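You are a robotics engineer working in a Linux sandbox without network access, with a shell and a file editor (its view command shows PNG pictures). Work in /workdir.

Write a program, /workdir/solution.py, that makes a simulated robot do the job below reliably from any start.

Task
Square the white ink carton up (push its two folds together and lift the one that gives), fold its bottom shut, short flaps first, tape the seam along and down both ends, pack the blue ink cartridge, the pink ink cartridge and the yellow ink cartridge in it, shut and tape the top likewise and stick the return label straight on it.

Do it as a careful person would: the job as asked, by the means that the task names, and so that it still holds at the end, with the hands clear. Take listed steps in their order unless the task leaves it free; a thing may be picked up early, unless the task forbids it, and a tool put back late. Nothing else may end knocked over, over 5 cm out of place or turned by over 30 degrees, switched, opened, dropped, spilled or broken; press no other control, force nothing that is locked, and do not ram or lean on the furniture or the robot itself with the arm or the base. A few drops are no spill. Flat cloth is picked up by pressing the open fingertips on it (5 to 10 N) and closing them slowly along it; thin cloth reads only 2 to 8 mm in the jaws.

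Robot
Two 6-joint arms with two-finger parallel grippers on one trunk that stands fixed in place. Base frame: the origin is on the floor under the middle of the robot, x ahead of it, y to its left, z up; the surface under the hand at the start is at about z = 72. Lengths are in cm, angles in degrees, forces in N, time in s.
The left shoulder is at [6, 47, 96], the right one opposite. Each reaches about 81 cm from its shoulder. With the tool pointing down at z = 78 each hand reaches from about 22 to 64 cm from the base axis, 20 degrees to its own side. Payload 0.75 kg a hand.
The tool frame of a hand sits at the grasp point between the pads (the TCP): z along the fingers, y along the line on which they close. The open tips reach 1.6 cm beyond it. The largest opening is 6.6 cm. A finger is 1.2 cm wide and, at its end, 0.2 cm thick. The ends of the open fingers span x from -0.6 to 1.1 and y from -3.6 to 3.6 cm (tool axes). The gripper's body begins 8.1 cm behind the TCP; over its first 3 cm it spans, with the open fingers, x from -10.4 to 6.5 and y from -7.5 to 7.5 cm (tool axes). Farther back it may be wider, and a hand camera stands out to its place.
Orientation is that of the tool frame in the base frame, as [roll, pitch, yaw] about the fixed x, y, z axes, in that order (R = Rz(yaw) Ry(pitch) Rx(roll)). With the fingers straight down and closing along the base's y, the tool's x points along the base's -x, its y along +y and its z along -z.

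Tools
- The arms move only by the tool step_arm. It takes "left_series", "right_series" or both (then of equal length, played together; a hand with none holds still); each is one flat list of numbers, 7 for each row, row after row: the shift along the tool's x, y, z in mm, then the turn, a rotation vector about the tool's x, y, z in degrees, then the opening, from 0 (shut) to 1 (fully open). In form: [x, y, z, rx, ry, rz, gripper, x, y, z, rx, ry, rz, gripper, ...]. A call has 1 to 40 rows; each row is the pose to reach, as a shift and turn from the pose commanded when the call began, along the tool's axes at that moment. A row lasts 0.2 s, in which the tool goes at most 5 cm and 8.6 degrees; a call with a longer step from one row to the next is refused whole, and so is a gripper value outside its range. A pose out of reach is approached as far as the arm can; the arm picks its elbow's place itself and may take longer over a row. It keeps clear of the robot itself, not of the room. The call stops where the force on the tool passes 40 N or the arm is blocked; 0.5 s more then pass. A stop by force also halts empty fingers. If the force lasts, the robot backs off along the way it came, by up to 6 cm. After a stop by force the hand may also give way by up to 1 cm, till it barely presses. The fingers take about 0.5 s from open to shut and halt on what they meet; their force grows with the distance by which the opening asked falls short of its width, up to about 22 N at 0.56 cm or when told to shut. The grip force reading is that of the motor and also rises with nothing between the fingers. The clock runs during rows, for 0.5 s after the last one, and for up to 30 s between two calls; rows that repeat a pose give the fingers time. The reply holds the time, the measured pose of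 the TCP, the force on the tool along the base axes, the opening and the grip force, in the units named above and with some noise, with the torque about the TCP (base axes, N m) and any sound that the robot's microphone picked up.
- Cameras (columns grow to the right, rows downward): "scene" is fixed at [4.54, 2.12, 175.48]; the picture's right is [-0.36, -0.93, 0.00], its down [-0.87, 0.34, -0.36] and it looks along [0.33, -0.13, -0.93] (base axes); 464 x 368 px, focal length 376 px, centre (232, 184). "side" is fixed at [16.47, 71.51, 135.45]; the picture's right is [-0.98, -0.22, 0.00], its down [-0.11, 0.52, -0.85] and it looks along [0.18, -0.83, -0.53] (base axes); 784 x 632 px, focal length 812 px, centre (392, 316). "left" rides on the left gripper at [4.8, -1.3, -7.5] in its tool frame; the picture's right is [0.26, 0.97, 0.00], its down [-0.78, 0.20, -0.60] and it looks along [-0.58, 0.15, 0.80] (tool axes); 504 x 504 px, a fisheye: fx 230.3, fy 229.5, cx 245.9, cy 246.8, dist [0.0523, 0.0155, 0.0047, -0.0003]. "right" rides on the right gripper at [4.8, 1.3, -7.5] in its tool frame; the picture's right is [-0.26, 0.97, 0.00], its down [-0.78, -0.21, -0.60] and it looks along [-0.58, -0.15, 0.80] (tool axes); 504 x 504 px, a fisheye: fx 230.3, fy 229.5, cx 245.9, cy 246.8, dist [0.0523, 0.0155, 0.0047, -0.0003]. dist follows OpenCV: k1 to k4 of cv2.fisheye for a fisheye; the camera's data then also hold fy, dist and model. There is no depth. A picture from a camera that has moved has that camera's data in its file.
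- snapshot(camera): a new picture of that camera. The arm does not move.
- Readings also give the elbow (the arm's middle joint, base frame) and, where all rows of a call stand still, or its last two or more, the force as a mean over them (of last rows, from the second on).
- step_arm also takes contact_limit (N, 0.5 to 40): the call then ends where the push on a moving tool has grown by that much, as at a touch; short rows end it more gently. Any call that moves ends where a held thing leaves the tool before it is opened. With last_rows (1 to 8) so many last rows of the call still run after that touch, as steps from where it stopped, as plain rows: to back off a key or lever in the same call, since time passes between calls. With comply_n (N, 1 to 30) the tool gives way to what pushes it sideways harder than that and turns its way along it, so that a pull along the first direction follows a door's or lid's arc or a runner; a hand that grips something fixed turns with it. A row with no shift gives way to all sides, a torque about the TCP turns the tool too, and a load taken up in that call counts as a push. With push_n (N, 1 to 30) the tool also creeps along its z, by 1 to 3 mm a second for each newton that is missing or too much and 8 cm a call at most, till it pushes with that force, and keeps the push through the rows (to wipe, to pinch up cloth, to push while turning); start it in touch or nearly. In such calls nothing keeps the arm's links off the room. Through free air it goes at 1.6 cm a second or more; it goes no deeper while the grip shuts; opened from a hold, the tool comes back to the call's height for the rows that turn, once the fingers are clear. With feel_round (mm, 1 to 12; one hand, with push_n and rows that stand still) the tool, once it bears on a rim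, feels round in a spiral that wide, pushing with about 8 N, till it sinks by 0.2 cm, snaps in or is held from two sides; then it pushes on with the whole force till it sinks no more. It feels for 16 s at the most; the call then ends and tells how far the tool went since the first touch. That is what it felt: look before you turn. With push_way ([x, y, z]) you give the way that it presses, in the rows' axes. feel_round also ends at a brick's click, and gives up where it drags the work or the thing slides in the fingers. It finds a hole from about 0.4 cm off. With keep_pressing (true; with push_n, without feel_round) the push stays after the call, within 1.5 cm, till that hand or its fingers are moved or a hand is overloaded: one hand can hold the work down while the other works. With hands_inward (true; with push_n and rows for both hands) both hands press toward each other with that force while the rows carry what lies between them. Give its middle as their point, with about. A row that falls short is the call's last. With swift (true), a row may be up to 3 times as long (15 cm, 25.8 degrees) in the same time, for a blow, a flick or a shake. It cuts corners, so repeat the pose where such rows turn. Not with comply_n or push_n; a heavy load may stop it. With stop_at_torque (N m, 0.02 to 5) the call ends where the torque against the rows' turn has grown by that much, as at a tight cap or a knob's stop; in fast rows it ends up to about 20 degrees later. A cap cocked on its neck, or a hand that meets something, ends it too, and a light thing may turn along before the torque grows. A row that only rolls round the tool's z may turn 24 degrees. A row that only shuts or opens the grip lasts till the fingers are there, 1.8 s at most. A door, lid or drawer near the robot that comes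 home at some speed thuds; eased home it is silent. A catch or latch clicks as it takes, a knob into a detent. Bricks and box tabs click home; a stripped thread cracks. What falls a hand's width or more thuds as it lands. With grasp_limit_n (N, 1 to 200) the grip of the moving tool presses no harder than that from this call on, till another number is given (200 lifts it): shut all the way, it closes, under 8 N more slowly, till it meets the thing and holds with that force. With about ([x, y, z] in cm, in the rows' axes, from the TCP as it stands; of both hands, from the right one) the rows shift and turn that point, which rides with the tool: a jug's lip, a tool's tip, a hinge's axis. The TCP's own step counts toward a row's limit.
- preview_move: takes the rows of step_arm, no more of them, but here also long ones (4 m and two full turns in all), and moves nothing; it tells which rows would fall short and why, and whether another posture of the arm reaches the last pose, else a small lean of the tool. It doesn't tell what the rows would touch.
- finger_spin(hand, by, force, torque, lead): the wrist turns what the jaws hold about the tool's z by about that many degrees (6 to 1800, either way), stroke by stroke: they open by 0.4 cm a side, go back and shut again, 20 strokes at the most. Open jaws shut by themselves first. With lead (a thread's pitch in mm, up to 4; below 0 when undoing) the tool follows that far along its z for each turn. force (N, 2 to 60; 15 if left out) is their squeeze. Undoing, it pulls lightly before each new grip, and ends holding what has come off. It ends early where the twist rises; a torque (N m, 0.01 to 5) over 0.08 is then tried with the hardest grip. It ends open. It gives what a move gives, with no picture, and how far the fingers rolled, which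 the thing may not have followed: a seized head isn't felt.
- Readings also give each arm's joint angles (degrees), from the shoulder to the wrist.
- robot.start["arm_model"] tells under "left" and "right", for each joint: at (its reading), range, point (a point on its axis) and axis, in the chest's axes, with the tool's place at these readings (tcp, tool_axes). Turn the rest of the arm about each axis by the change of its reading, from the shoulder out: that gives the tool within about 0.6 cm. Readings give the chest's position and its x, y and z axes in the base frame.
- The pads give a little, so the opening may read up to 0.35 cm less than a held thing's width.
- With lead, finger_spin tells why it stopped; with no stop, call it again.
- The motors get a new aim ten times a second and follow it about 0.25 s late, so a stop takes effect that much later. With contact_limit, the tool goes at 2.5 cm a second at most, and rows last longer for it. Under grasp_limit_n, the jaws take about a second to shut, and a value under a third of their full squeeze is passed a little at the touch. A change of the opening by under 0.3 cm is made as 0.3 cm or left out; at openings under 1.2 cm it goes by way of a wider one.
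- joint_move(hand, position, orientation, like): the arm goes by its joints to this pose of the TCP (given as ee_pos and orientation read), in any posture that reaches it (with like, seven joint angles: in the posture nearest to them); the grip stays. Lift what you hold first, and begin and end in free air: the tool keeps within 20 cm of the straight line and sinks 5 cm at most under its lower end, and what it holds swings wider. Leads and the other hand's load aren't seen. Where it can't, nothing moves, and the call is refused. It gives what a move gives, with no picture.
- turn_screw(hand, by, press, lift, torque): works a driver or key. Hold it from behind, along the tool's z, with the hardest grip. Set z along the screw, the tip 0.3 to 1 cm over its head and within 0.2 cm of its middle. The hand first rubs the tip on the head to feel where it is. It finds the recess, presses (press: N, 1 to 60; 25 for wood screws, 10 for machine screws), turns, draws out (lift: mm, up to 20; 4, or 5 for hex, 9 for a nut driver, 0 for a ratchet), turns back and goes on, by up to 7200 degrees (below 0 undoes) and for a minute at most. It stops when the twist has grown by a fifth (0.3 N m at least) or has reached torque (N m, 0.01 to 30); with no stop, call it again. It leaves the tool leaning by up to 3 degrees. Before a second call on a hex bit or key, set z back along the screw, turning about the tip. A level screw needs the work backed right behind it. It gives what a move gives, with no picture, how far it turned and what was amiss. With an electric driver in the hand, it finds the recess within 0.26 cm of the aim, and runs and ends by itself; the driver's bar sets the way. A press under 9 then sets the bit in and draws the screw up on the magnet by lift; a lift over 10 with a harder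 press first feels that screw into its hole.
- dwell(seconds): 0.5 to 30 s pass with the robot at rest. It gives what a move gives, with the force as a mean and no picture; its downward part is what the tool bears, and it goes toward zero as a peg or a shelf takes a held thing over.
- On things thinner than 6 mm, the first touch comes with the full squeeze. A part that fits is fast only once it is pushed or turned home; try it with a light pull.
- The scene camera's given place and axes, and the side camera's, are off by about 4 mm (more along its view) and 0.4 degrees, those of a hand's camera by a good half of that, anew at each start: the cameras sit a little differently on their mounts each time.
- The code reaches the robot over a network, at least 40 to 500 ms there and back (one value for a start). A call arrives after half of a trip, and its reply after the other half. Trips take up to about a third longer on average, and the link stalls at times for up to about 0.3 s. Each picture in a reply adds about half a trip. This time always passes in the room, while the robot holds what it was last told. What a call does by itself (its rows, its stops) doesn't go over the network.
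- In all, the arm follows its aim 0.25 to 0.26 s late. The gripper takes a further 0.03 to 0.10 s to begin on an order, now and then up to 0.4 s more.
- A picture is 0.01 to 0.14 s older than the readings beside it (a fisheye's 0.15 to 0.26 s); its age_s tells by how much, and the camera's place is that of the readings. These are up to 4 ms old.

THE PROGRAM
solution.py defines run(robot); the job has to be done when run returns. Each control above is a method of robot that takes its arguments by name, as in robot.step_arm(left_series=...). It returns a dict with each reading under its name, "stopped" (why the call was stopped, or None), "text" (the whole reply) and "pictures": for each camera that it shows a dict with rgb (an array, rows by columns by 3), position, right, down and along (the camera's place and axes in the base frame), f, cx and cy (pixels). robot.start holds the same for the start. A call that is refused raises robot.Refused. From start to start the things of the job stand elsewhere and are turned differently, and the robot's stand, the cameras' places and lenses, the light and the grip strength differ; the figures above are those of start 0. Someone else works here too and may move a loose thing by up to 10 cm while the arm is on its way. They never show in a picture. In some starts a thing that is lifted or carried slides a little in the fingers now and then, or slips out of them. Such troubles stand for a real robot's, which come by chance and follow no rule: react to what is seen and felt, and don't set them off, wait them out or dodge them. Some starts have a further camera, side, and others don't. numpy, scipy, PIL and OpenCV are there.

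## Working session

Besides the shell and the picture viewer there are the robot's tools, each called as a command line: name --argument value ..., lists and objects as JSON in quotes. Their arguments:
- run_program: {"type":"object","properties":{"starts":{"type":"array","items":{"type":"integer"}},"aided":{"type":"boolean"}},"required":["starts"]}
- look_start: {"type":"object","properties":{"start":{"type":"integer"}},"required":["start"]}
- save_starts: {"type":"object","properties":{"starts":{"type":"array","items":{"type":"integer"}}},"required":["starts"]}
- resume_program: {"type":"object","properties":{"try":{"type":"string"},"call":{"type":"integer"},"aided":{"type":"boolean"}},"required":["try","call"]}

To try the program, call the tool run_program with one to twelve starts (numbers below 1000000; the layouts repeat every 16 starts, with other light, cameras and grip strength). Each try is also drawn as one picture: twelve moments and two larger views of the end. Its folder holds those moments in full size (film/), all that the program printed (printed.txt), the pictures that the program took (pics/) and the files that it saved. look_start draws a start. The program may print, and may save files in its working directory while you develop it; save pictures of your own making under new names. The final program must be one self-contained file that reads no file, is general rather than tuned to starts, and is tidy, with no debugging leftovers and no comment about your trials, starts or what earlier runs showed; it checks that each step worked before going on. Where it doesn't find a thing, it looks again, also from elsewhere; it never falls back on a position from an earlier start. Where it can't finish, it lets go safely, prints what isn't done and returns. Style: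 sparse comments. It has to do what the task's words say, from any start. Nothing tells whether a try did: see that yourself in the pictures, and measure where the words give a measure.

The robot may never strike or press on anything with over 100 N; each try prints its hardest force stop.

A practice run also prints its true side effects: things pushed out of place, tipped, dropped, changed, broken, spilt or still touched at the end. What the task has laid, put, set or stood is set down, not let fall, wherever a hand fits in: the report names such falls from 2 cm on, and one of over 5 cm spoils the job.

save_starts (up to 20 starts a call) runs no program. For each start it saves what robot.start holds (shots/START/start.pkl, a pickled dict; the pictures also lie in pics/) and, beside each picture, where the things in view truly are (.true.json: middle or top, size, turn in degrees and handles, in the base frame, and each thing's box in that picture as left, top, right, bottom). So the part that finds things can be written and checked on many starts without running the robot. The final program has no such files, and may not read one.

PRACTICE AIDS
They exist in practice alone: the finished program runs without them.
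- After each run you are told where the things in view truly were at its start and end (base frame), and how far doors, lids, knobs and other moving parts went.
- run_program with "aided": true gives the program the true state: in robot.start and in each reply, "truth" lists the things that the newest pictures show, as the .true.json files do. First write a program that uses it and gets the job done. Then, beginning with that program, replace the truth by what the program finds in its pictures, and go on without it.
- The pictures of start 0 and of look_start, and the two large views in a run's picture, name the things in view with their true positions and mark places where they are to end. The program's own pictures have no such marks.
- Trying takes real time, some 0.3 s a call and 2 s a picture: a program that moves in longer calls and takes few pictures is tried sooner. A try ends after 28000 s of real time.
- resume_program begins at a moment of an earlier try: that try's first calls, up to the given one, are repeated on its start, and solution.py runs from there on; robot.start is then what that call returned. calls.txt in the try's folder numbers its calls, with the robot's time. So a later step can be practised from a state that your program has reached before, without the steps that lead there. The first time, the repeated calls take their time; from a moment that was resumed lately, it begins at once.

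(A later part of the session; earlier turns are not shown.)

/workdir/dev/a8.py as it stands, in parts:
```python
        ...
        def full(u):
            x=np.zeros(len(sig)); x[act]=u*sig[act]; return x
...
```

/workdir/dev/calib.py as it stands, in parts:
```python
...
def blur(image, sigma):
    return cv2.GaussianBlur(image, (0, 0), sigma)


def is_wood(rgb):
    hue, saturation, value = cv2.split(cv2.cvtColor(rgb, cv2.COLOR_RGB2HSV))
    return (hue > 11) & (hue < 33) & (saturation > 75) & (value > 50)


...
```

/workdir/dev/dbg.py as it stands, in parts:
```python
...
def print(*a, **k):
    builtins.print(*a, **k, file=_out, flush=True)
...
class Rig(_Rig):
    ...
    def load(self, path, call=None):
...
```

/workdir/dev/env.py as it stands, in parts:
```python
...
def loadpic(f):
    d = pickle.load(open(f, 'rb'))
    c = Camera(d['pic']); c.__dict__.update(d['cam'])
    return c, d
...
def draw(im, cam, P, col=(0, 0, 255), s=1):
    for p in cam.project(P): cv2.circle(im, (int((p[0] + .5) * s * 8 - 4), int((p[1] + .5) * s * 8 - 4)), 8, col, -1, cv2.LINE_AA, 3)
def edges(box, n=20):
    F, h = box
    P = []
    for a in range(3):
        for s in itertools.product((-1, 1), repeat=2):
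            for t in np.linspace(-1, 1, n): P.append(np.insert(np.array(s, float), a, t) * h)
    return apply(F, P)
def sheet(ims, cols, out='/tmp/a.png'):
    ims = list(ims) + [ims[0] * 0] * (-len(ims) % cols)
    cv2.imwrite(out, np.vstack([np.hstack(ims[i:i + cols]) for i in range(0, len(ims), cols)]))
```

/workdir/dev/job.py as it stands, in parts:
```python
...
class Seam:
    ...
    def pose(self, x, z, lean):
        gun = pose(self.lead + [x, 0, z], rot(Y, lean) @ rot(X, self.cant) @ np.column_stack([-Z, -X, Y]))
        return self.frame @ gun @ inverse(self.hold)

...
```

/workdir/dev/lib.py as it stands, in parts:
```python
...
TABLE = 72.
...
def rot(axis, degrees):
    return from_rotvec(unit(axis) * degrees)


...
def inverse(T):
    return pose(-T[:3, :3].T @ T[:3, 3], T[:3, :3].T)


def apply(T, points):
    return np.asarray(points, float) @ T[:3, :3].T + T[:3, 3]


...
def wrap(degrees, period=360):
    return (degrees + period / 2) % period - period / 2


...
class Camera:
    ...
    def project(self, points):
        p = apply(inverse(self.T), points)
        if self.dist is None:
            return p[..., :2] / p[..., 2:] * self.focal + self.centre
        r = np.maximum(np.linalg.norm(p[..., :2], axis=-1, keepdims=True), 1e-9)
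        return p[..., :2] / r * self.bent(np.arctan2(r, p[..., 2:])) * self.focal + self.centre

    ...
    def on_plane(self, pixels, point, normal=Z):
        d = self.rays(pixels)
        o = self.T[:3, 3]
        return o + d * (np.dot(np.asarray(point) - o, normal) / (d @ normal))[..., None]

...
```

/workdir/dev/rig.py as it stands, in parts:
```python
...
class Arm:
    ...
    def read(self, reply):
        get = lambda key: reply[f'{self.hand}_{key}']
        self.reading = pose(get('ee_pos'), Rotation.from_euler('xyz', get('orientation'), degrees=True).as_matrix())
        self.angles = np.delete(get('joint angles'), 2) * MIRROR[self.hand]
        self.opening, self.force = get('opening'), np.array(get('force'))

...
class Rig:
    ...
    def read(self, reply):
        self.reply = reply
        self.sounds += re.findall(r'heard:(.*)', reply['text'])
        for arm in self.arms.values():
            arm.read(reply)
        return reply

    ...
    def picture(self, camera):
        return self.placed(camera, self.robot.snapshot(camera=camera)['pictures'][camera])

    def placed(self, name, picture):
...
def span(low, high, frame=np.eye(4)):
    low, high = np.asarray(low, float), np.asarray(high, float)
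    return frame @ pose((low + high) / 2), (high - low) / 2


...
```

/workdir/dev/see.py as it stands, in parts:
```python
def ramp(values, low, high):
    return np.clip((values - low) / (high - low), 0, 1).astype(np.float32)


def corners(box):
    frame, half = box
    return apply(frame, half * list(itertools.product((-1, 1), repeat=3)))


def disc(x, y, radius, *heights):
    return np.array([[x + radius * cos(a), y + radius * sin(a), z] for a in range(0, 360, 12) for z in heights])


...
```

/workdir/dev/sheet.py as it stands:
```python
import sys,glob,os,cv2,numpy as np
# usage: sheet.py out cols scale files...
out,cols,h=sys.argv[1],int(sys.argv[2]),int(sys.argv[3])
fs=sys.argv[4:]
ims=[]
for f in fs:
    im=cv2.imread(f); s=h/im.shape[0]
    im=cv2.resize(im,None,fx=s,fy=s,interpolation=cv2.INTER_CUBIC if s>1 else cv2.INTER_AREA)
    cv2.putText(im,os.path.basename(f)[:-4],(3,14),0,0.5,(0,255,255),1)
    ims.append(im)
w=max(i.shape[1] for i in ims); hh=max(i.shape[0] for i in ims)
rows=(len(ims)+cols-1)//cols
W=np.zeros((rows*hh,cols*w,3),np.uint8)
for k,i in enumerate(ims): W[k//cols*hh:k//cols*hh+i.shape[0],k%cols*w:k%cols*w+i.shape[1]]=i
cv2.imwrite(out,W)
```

View /tmp/a.png

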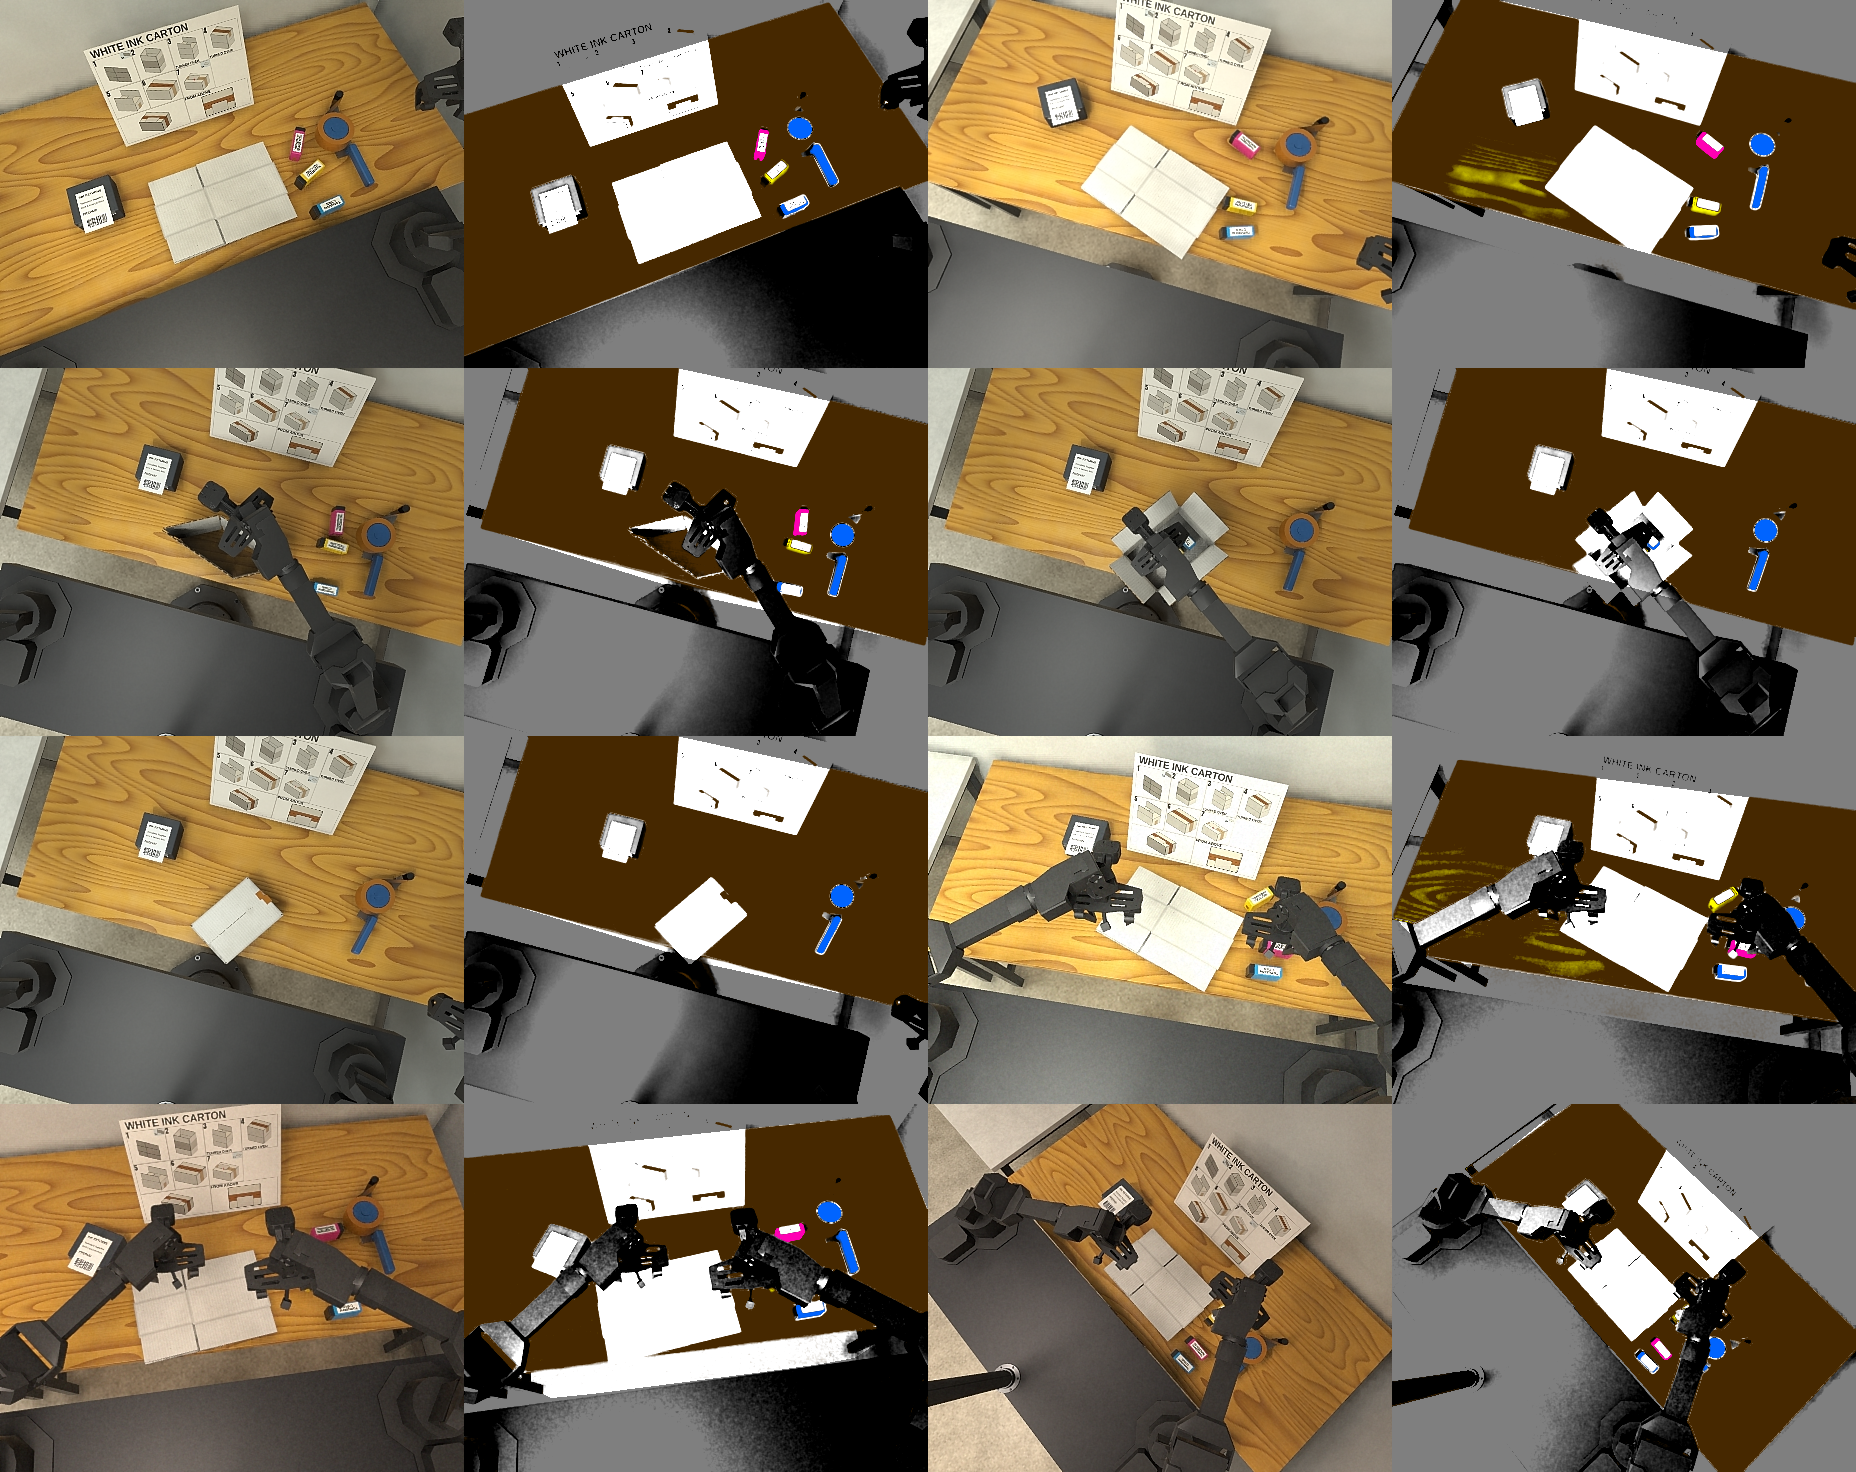

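```bash
cd /workdir; cat > dev/find.py <<'E'


def grown(mask, pixels):
    return cv2.dilate(mask.astype(np.uint8), cv2.getStructuringElement(cv2.MORPH_ELLIPSE, (2 * pixels + 1,) * 2)) > 0


def patches(mask, least):
    count, labels, stats, _ = cv2.connectedComponentsWithStats(mask.astype(np.uint8))
    return [labels == k for k in range(1, count) if stats[k, cv2.CC_STAT_AREA] >= least]


def render(camera, solids, origin, size):
    """The joint silhouette of convex solids in a window of a picture."""
    fine = 4 if max(size) < 200 else 2
    mask = np.zeros(size[::-1] * fine, np.uint8)
    for solid in solids:
        pixels = (camera.project(solid) - origin + 0.5) * fine - 0.5
        cv2.fillConvexPoly(mask, cv2.convexHull(np.int32(pixels.clip(-9999, 9999) * 16)), 255, shift=4)
    return blur(cv2.resize(mask, size, interpolation=cv2.INTER_AREA).astype(np.float32) / 255, 0.6)


def search(camera, seen, known, solids, x, reach):
    """Slides a guess (x, y and further numbers) to where its silhouette best covers what is seen."""
    middle = np.vstack(solids(x)).mean(0)
    pixel = camera.project(middle)
    half = int(np.abs(camera.project(np.vstack(solids(x))) - pixel).max()) + 5
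    shape = blur(render(camera, solids(x), pixel - half, np.full(2, 2 * half + 1)), 1.5)
    slid = lambda image, kernel: cv2.filter2D(image, -1, kernel, borderType=cv2.BORDER_CONSTANT)
    near = render(camera, [disc(*middle[:2], reach, middle[2])], 0, np.array(seen.shape[::-1])) > 0.5
    _, score, _, best = cv2.minMaxLoc(2 * slid(blur(seen * known, 1.5), shape) - slid(known, shape**2), np.uint8(near))
    return score, x + np.r_[(camera.on_plane(best, middle) - middle)[:2], 0 * x[2:]]


def settle(camera, seen, known, solids, start, spread, blurs):
    """Adjusts the numbers that place some solids till these cover what is seen; gives the area explained and its share."""
    x = start
    for sigma in blurs:
        pixels = camera.project(np.vstack(solids(x)))
        low, high = np.int32(np.clip([pixels.min(0) - 3 * sigma - 6, pixels.max(0) + 3 * sigma + 6], 0, seen.shape[::-1]))
        if min(high - low) < 8:
            return 0, 0, x
        window, stride = np.s_[low[1]:high[1], low[0]:high[0]], math.ceil(sigma)
        shape = lambda x: render(camera, solids(x), low, high - low)
        errors = lambda x: np.r_[stride * blur((shape(x) - seen[window]) * known[window], sigma)[::stride, ::stride].ravel(), (x - start) / spread]
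        steps, error = np.diag(spread) * min(sigma / 8, 0.3), errors(x)
        for _ in range(8):
            slopes = np.column_stack([errors(x + step) - errors(x - step) for step in steps]) / 2
            move = np.linalg.lstsq(slopes, -error, rcond=None)[0]
            trials = [x + part * move @ steps for part in (0, 0.4, 1, 2)]
            last, (error, x) = error @ error, min(zip(map(errors, trials), trials), key=lambda pair: pair[0] @ pair[0])
            if error @ error > 0.995 * last:
                break
    covered = shape(x)
    explained = (known[window] * covered * (2 * seen[window] - covered)).sum()
    return explained, explained / ((known[window] * covered**2).sum() + 0.05 * covered.sum() + 1), x


def locate(camera, seen, known, solids, starts, spread, reach):
    """The numbers that place a thing, and how well it fits there, up to 1."""
    starts, seen, known = np.array(starts, float), np.float32(seen), np.float32(known)
    if camera.dist is None:
        ranked = sorted((search(camera, seen, known, solids, x, reach) for x in starts), key=lambda pair: -pair[0])
        starts = [x for score, x in ranked[:3]]
    blurs = (3, 1.5, 0.7) if camera.dist is None else (12, 5, 2)
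    _, quality, x = max((settle(camera, seen, known, solids, x, np.array(spread, float), blurs) for x in starts), key=lambda fit: fit[0])
    return x, quality


class View:
    """A picture's pixels, sorted by colour against the table's wood and white card."""

    def __init__(self, camera, wood, white):
        self.camera = camera
        self.rays = camera.rays(np.dstack(np.indices(camera.rgb.shape[:2])[::-1]))
        r, g, b = cv2.split(blur(camera.rgb.astype(np.float32), 0.5) / np.float32(white))
        hue = lambda r, g, b: np.degrees(np.arctan2(3**0.5 * (g - b), 2 * r - g - b))
        warm = lambda r, g, b: (r - b) / (r + b + 0.06)
        self.bright, warmth = np.maximum(r, g).clip(b), warm(r, g, b) / warm(*wood / white)
        strong = ramp((self.bright - np.minimum(r, g).clip(None, b)) / (self.bright + 0.1), 0.2, 0.4)
        near = lambda angle, width: strong * ramp(width - np.abs(wrap(hue(r, g, b) - angle)), -4, 4)
        burnt = (camera.rgb[..., 0] > 240) & (warmth < 1.1)
        self.tints = {'blue': near(205, 40), 'pink': near(335, 27), 'yellow': near(hue(*wood / white) + 29, 21) * ~burnt}
        self.pale = 1 - ramp(warmth, 0.2, 0.8)
        self.tape = near(hue(*wood / white) - 17, 11)

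    def past(self, boxes):
        """The pixels that look past some boxes."""
        clear = True
        for frame, half in boxes:
            origin, rays = apply(inverse(frame), self.camera.T[:3, 3]), self.rays @ frame[:3, :3] + 1e-9
            a, b = (-half - origin) / rays, (half - origin) / rays
            clear &= np.minimum(a, b).max(-1).clip(0) >= np.maximum(a, b).min(-1)
        return clear


def palette(camera):
    """The colours of wood and of white card, and the pixels that show the table."""
    woody = is_wood(camera.rgb)
    wood, table = np.median(camera.rgb[woody], 0), np.zeros(woody.shape, np.uint8)
    lit = ~grown(~woody | (blur(camera.rgb[..., 0], 1.5) < 0.6 * wood[0]), 2)
    cv2.fillConvexPoly(table, cv2.convexHull(cv2.findNonZero(np.uint8(np.any(patches(lit, 600), 0)))), 1)
    others = camera.rgb[(table > 0) & ~grown(woody, 1)]
    return wood, np.median(others[others.min(1) >= np.percentile(others.min(1), 70)], 0), table > 0
E
cat > /tmp/t.py <<'E'
exec(open('/workdir/dev/env.py').read())
exec(open('dev/find.py').read())
ims=[]
fs=[f'runs/069_start{s}/room028_scene.pkl' for s in (0,9)]+['runs/037_start11/s_scene.pkl','runs/058_start11/see_scene.pkl','runs/060_start11/03end_scene.pkl']
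cams=[loadpic(f)[0] for f in fs]
cams+= [Camera(pickle.load(open(f'shots/{s}/start.pkl','rb'))['pictures']['scene']) for s in (8,10,4)]
for c in cams:
    wood,white,table=palette(c)
    v=View(c,wood,white)
    im=np.dstack([v.pale*255]*3)*(0.5+0.5*table[...,None])+(~table)[...,None]*[0,60,0]
    for k,col in (('blue',[255,100,0]),('pink',[180,0,255]),('yellow',[0,255,255])):
        t=v.tints[k][...,None]; im=im*(1-t)+t*col
    ims+= [im.clip(0,255).astype(np.uint8)]
sheet(ims,4)
E
python3 /tmp/t.py; python3 dev/sheet.py /tmp/b.png 6 250 runs/037_start11/{s0,pre,t47,t135,t90,b80}_scene.png runs/054_start11/{s0,down,x}_scene.png runs/056_start11/{s0,see}_scene.png runs/058_start11/{s0,02splayed,21shut}_scene.png runs/060_start11/{s0,see}_scene.png runs/053_start11/{s0,look}_scene.png
```

```text
(no output)
```

View /tmp/a.png

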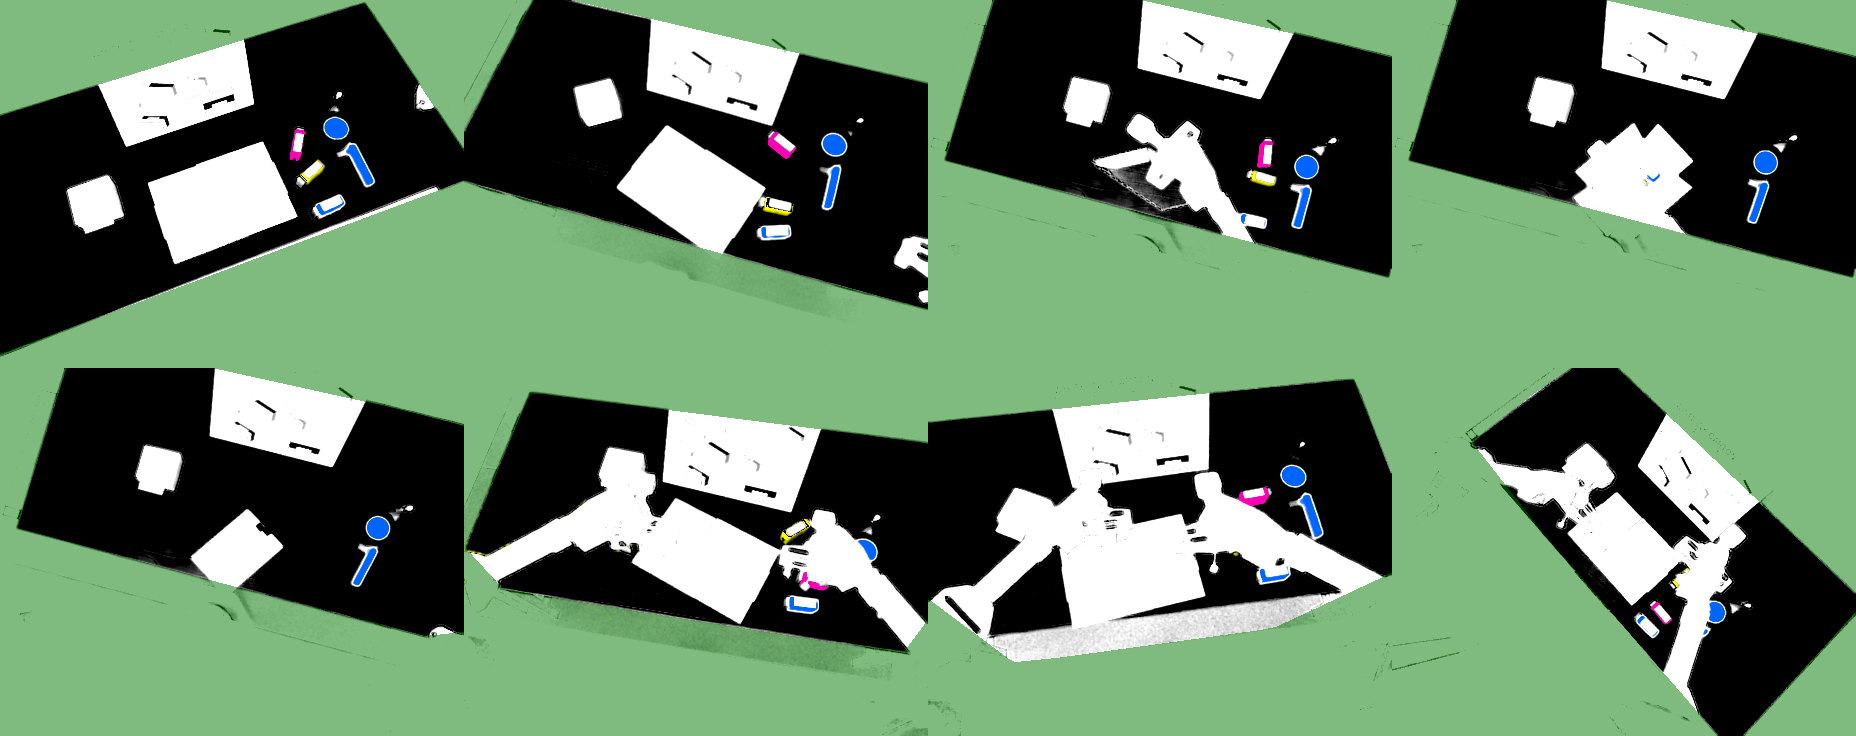

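View /tmp/b.png

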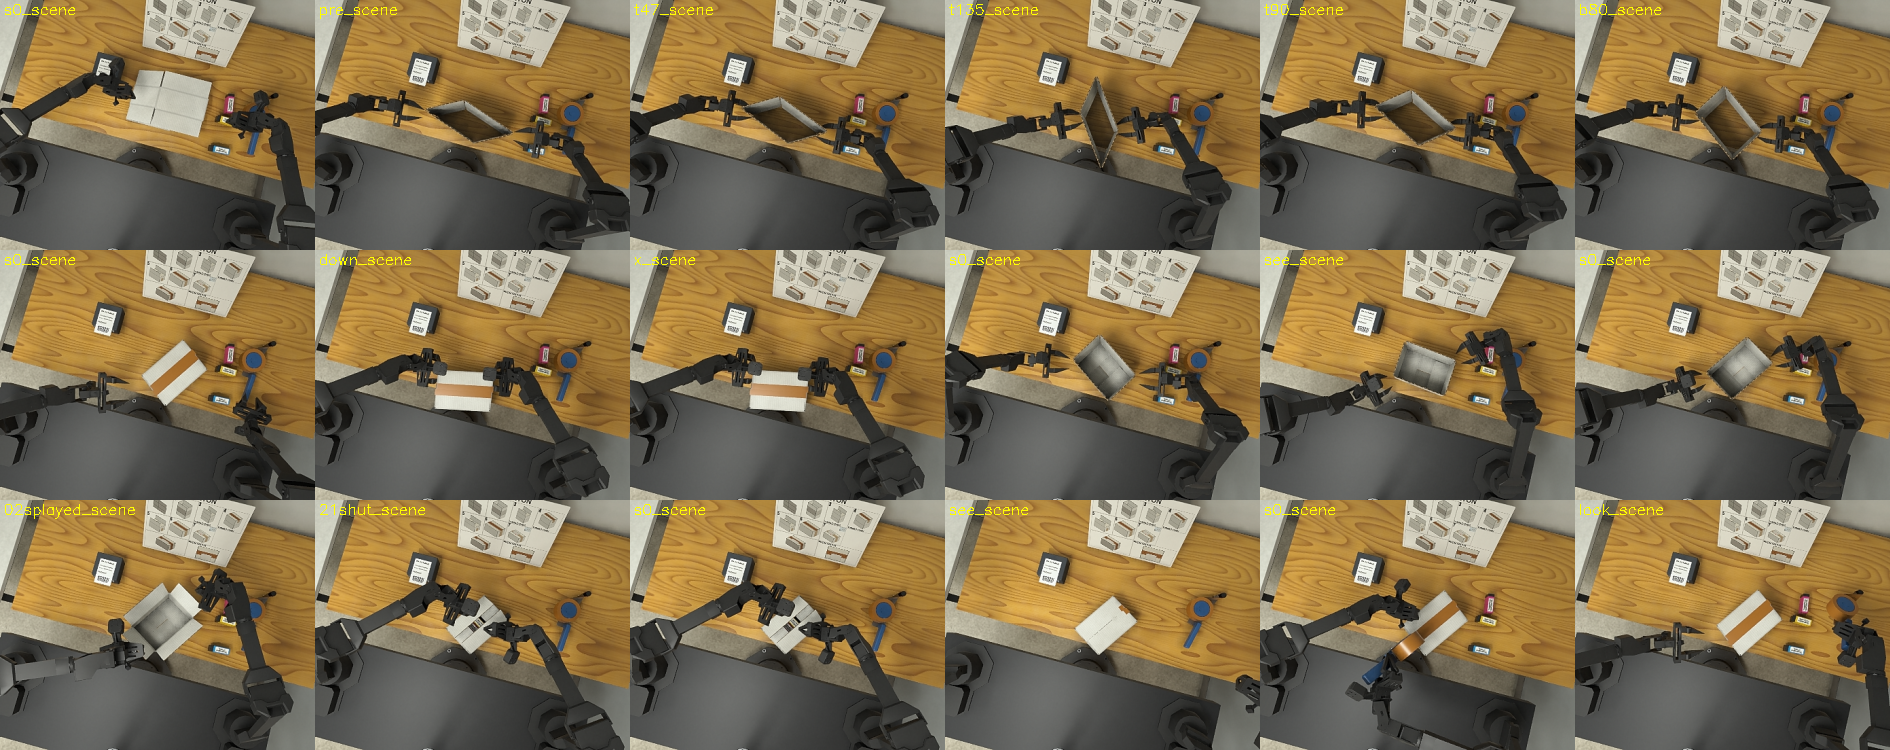

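```bash
cd /workdir; python3 - <<'E'
import re
s=open('dev/find.py').read()
s=s[:s.index('def palette')]
s=s.replace('''def patches(mask, least):
    count, labels, stats, _ = cv2.connectedComponentsWithStats(mask.astype(np.uint8))
    return [labels == k for k in range(1, count) if stats[k, cv2.CC_STAT_AREA] >= least]


''','''def pixel_grid(camera):
    return np.dstack(np.indices(camera.rgb.shape[:2])[::-1])


''').replace("camera.rays(np.dstack(np.indices(camera.rgb.shape[:2])[::-1]))","camera.rays(pixel_grid(camera))")
s+='''def see_table(camera):
    """The colours of the wood and of the white things on it, and the table's top."""
    places, woody = camera.on_plane(pixel_grid(camera), TABLE * Z)[..., :2], is_wood(camera.rgb)
    low, high = np.percentile(places[woody], [10, 90], 0)
    others = camera.rgb[((places > low) & (places < high)).all(2) & ~grown(woody, 1)]
    colours = np.median(camera.rgb[woody], 0), np.median(others[others.min(1) >= np.percentile(others.min(1), 60)], 0)
    view = View(camera, *colours)
    low, high = np.percentile(places[~grown((view.pale > 0.05) | (view.bright < 0.5), 2)], [0.2, 99.8], 0)
    return colours, span([*low, TABLE - 0.01], [*high, TABLE])
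'''
open('dev/find.py','w').write(s)
E
cat > /tmp/t.py <<'E'
exec(open('/workdir/dev/env.py').read())
exec(open('dev/find.py').read())
fs=[f'runs/069_start{s}/room028_scene.pkl' for s in (0,3,9,15)]+['runs/060_start11/03end_scene.pkl']
cams=[loadpic(f)[0] for f in fs]
cams+= [Camera(pickle.load(open(f'shots/{s}/start.pkl','rb'))['pictures']['scene']) for s in (1,2,4,5,6,7,8,10,12,13,14)]
ims=[]
for c in cams:
    cols,table=see_table(c)
    v=View(c,*cols)
    known=~v.past([table])&((v.bright>0.5)|(v.pale<.5))
    solids=lambda x:[corners(span([0,-x[3]/2,0],[0.1,x[3]/2,30],placed(x[0],x[1],TABLE,x[2])@pose(R=rot(Y,x[4]))))]
    t=time.time()
    x,q=locate(c,v.pale,known,solids,[[70,-4,a,40,25] for a in (-15,0,15)],[3,3,8,3,10],18)
    print(*cols,table[0][:2,3]-table[1][:2],table[0][:2,3]+table[1][:2],x,round(q,2),round(time.time()-t,1))
    im=c.rgb[...,::-1].copy()
    draw(im,c,edges(table,60),(0,255,0)); draw(im,c,edges(span([0,-x[3]/2,0],[0.1,x[3]/2,30],placed(x[0],x[1],TABLE,x[2])@pose(R=rot(Y,x[4])))))
    ims.append(im)
sheet(ims,4)
E
python3 /tmp/t.py
```

```text
[170. 124.  54.] [224. 217. 194.] [ 19.73 -80.66] [87.98 57.1 ] [64.27 -7.61 -0.14 42.17 29.6 ] 0.86 0.1
[168. 119.  54.] [222. 209. 188.] [ 23.34 -77.43] [92.85 65.46] [69.22 -8.04 -0.39 42.25 30.02] 0.86 0.1
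[206. 153.  71.] [255. 255. 239.] [ 27.91 -75.38] [98.06 66.13] [70.92 -4.52 -2.43 42.59 29.28] 0.89 0.1
[147. 106.  48.] [193. 186. 166.] [ 28.59 -70.53] [98.35 64.42] [ 69.41 -11.02   6.64  42.39  29.72] 0.9 0.1
[177. 133.  61.] [226. 225. 210.] [ 28.9  -79.85] [98.12 65.92] [74.36 -7.83 -0.29 42.4  29.27] 0.89 0.1
[155. 113.  52.] [198. 190. 176.] [ 29.51 -77.85] [97.98 63.36] [ 72.32 -16.55  12.82  42.22  29.63] 0.91 0.2
[174. 132.  64.] [224. 224. 213.] [ 23.39 -77.26] [92.98 63.44] [68.61 -6.91 -0.21 42.41 30.01] 0.91 0.1
[151. 103.  46.] [197. 181. 162.] [ 18.7  -80.49] [86.82 65.66] [63.13 -7.23 -0.15 42.17 30.24] 0.88 0.1
[153. 106.  46.] [202. 189. 166.] [ 19.83 -80.45] [87.22 60.24] [63.18 -7.2   0.17 42.32 29.67] 0.88 0.1
[155. 111.  50.] [200. 192. 175.] [ 19.19 -76.58] [87.42 51.73] [63.99 -7.24 -0.18 42.01 29.24] 0.88 0.1
[169. 129.  62.] [212. 214. 201.] [ 28.21 -72.04] [98.3 66.1] [ 64.26 -16.6   -6.09  42.15  31.05] 0.91 0.1
[221. 168.  78.] [255. 255. 248.] [ 28.53 -72.1 ] [98.58 66.11] [68.02 -8.17 -6.77 42.21 29.57] 0.88 0.1
[159. 110.  52.] [218. 198. 176.] [ 28.1  -80.35] [98.42 60.8 ] [69.76 -4.62  1.28 42.36 29.32] 0.88 0.1
[164. 119.  53.] [214. 207. 187.] [ 18.47 -80.33] [87.06 66.57] [63.17 -6.86  0.14 42.21 30.16] 0.89 0.1
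[149. 107.  48.] [197. 189. 171.] [ 22.04 -80.78] [90.21 59.12] [65.81 -7.11  0.09 42.44 28.27] 0.89 0.1
[163. 124.  56.] [212. 214. 194.] [ 19.21 -81.51] [87.39 65.12] [63.46 -8.07 -0.4  42.53 30.22] 0.91 0.1
```

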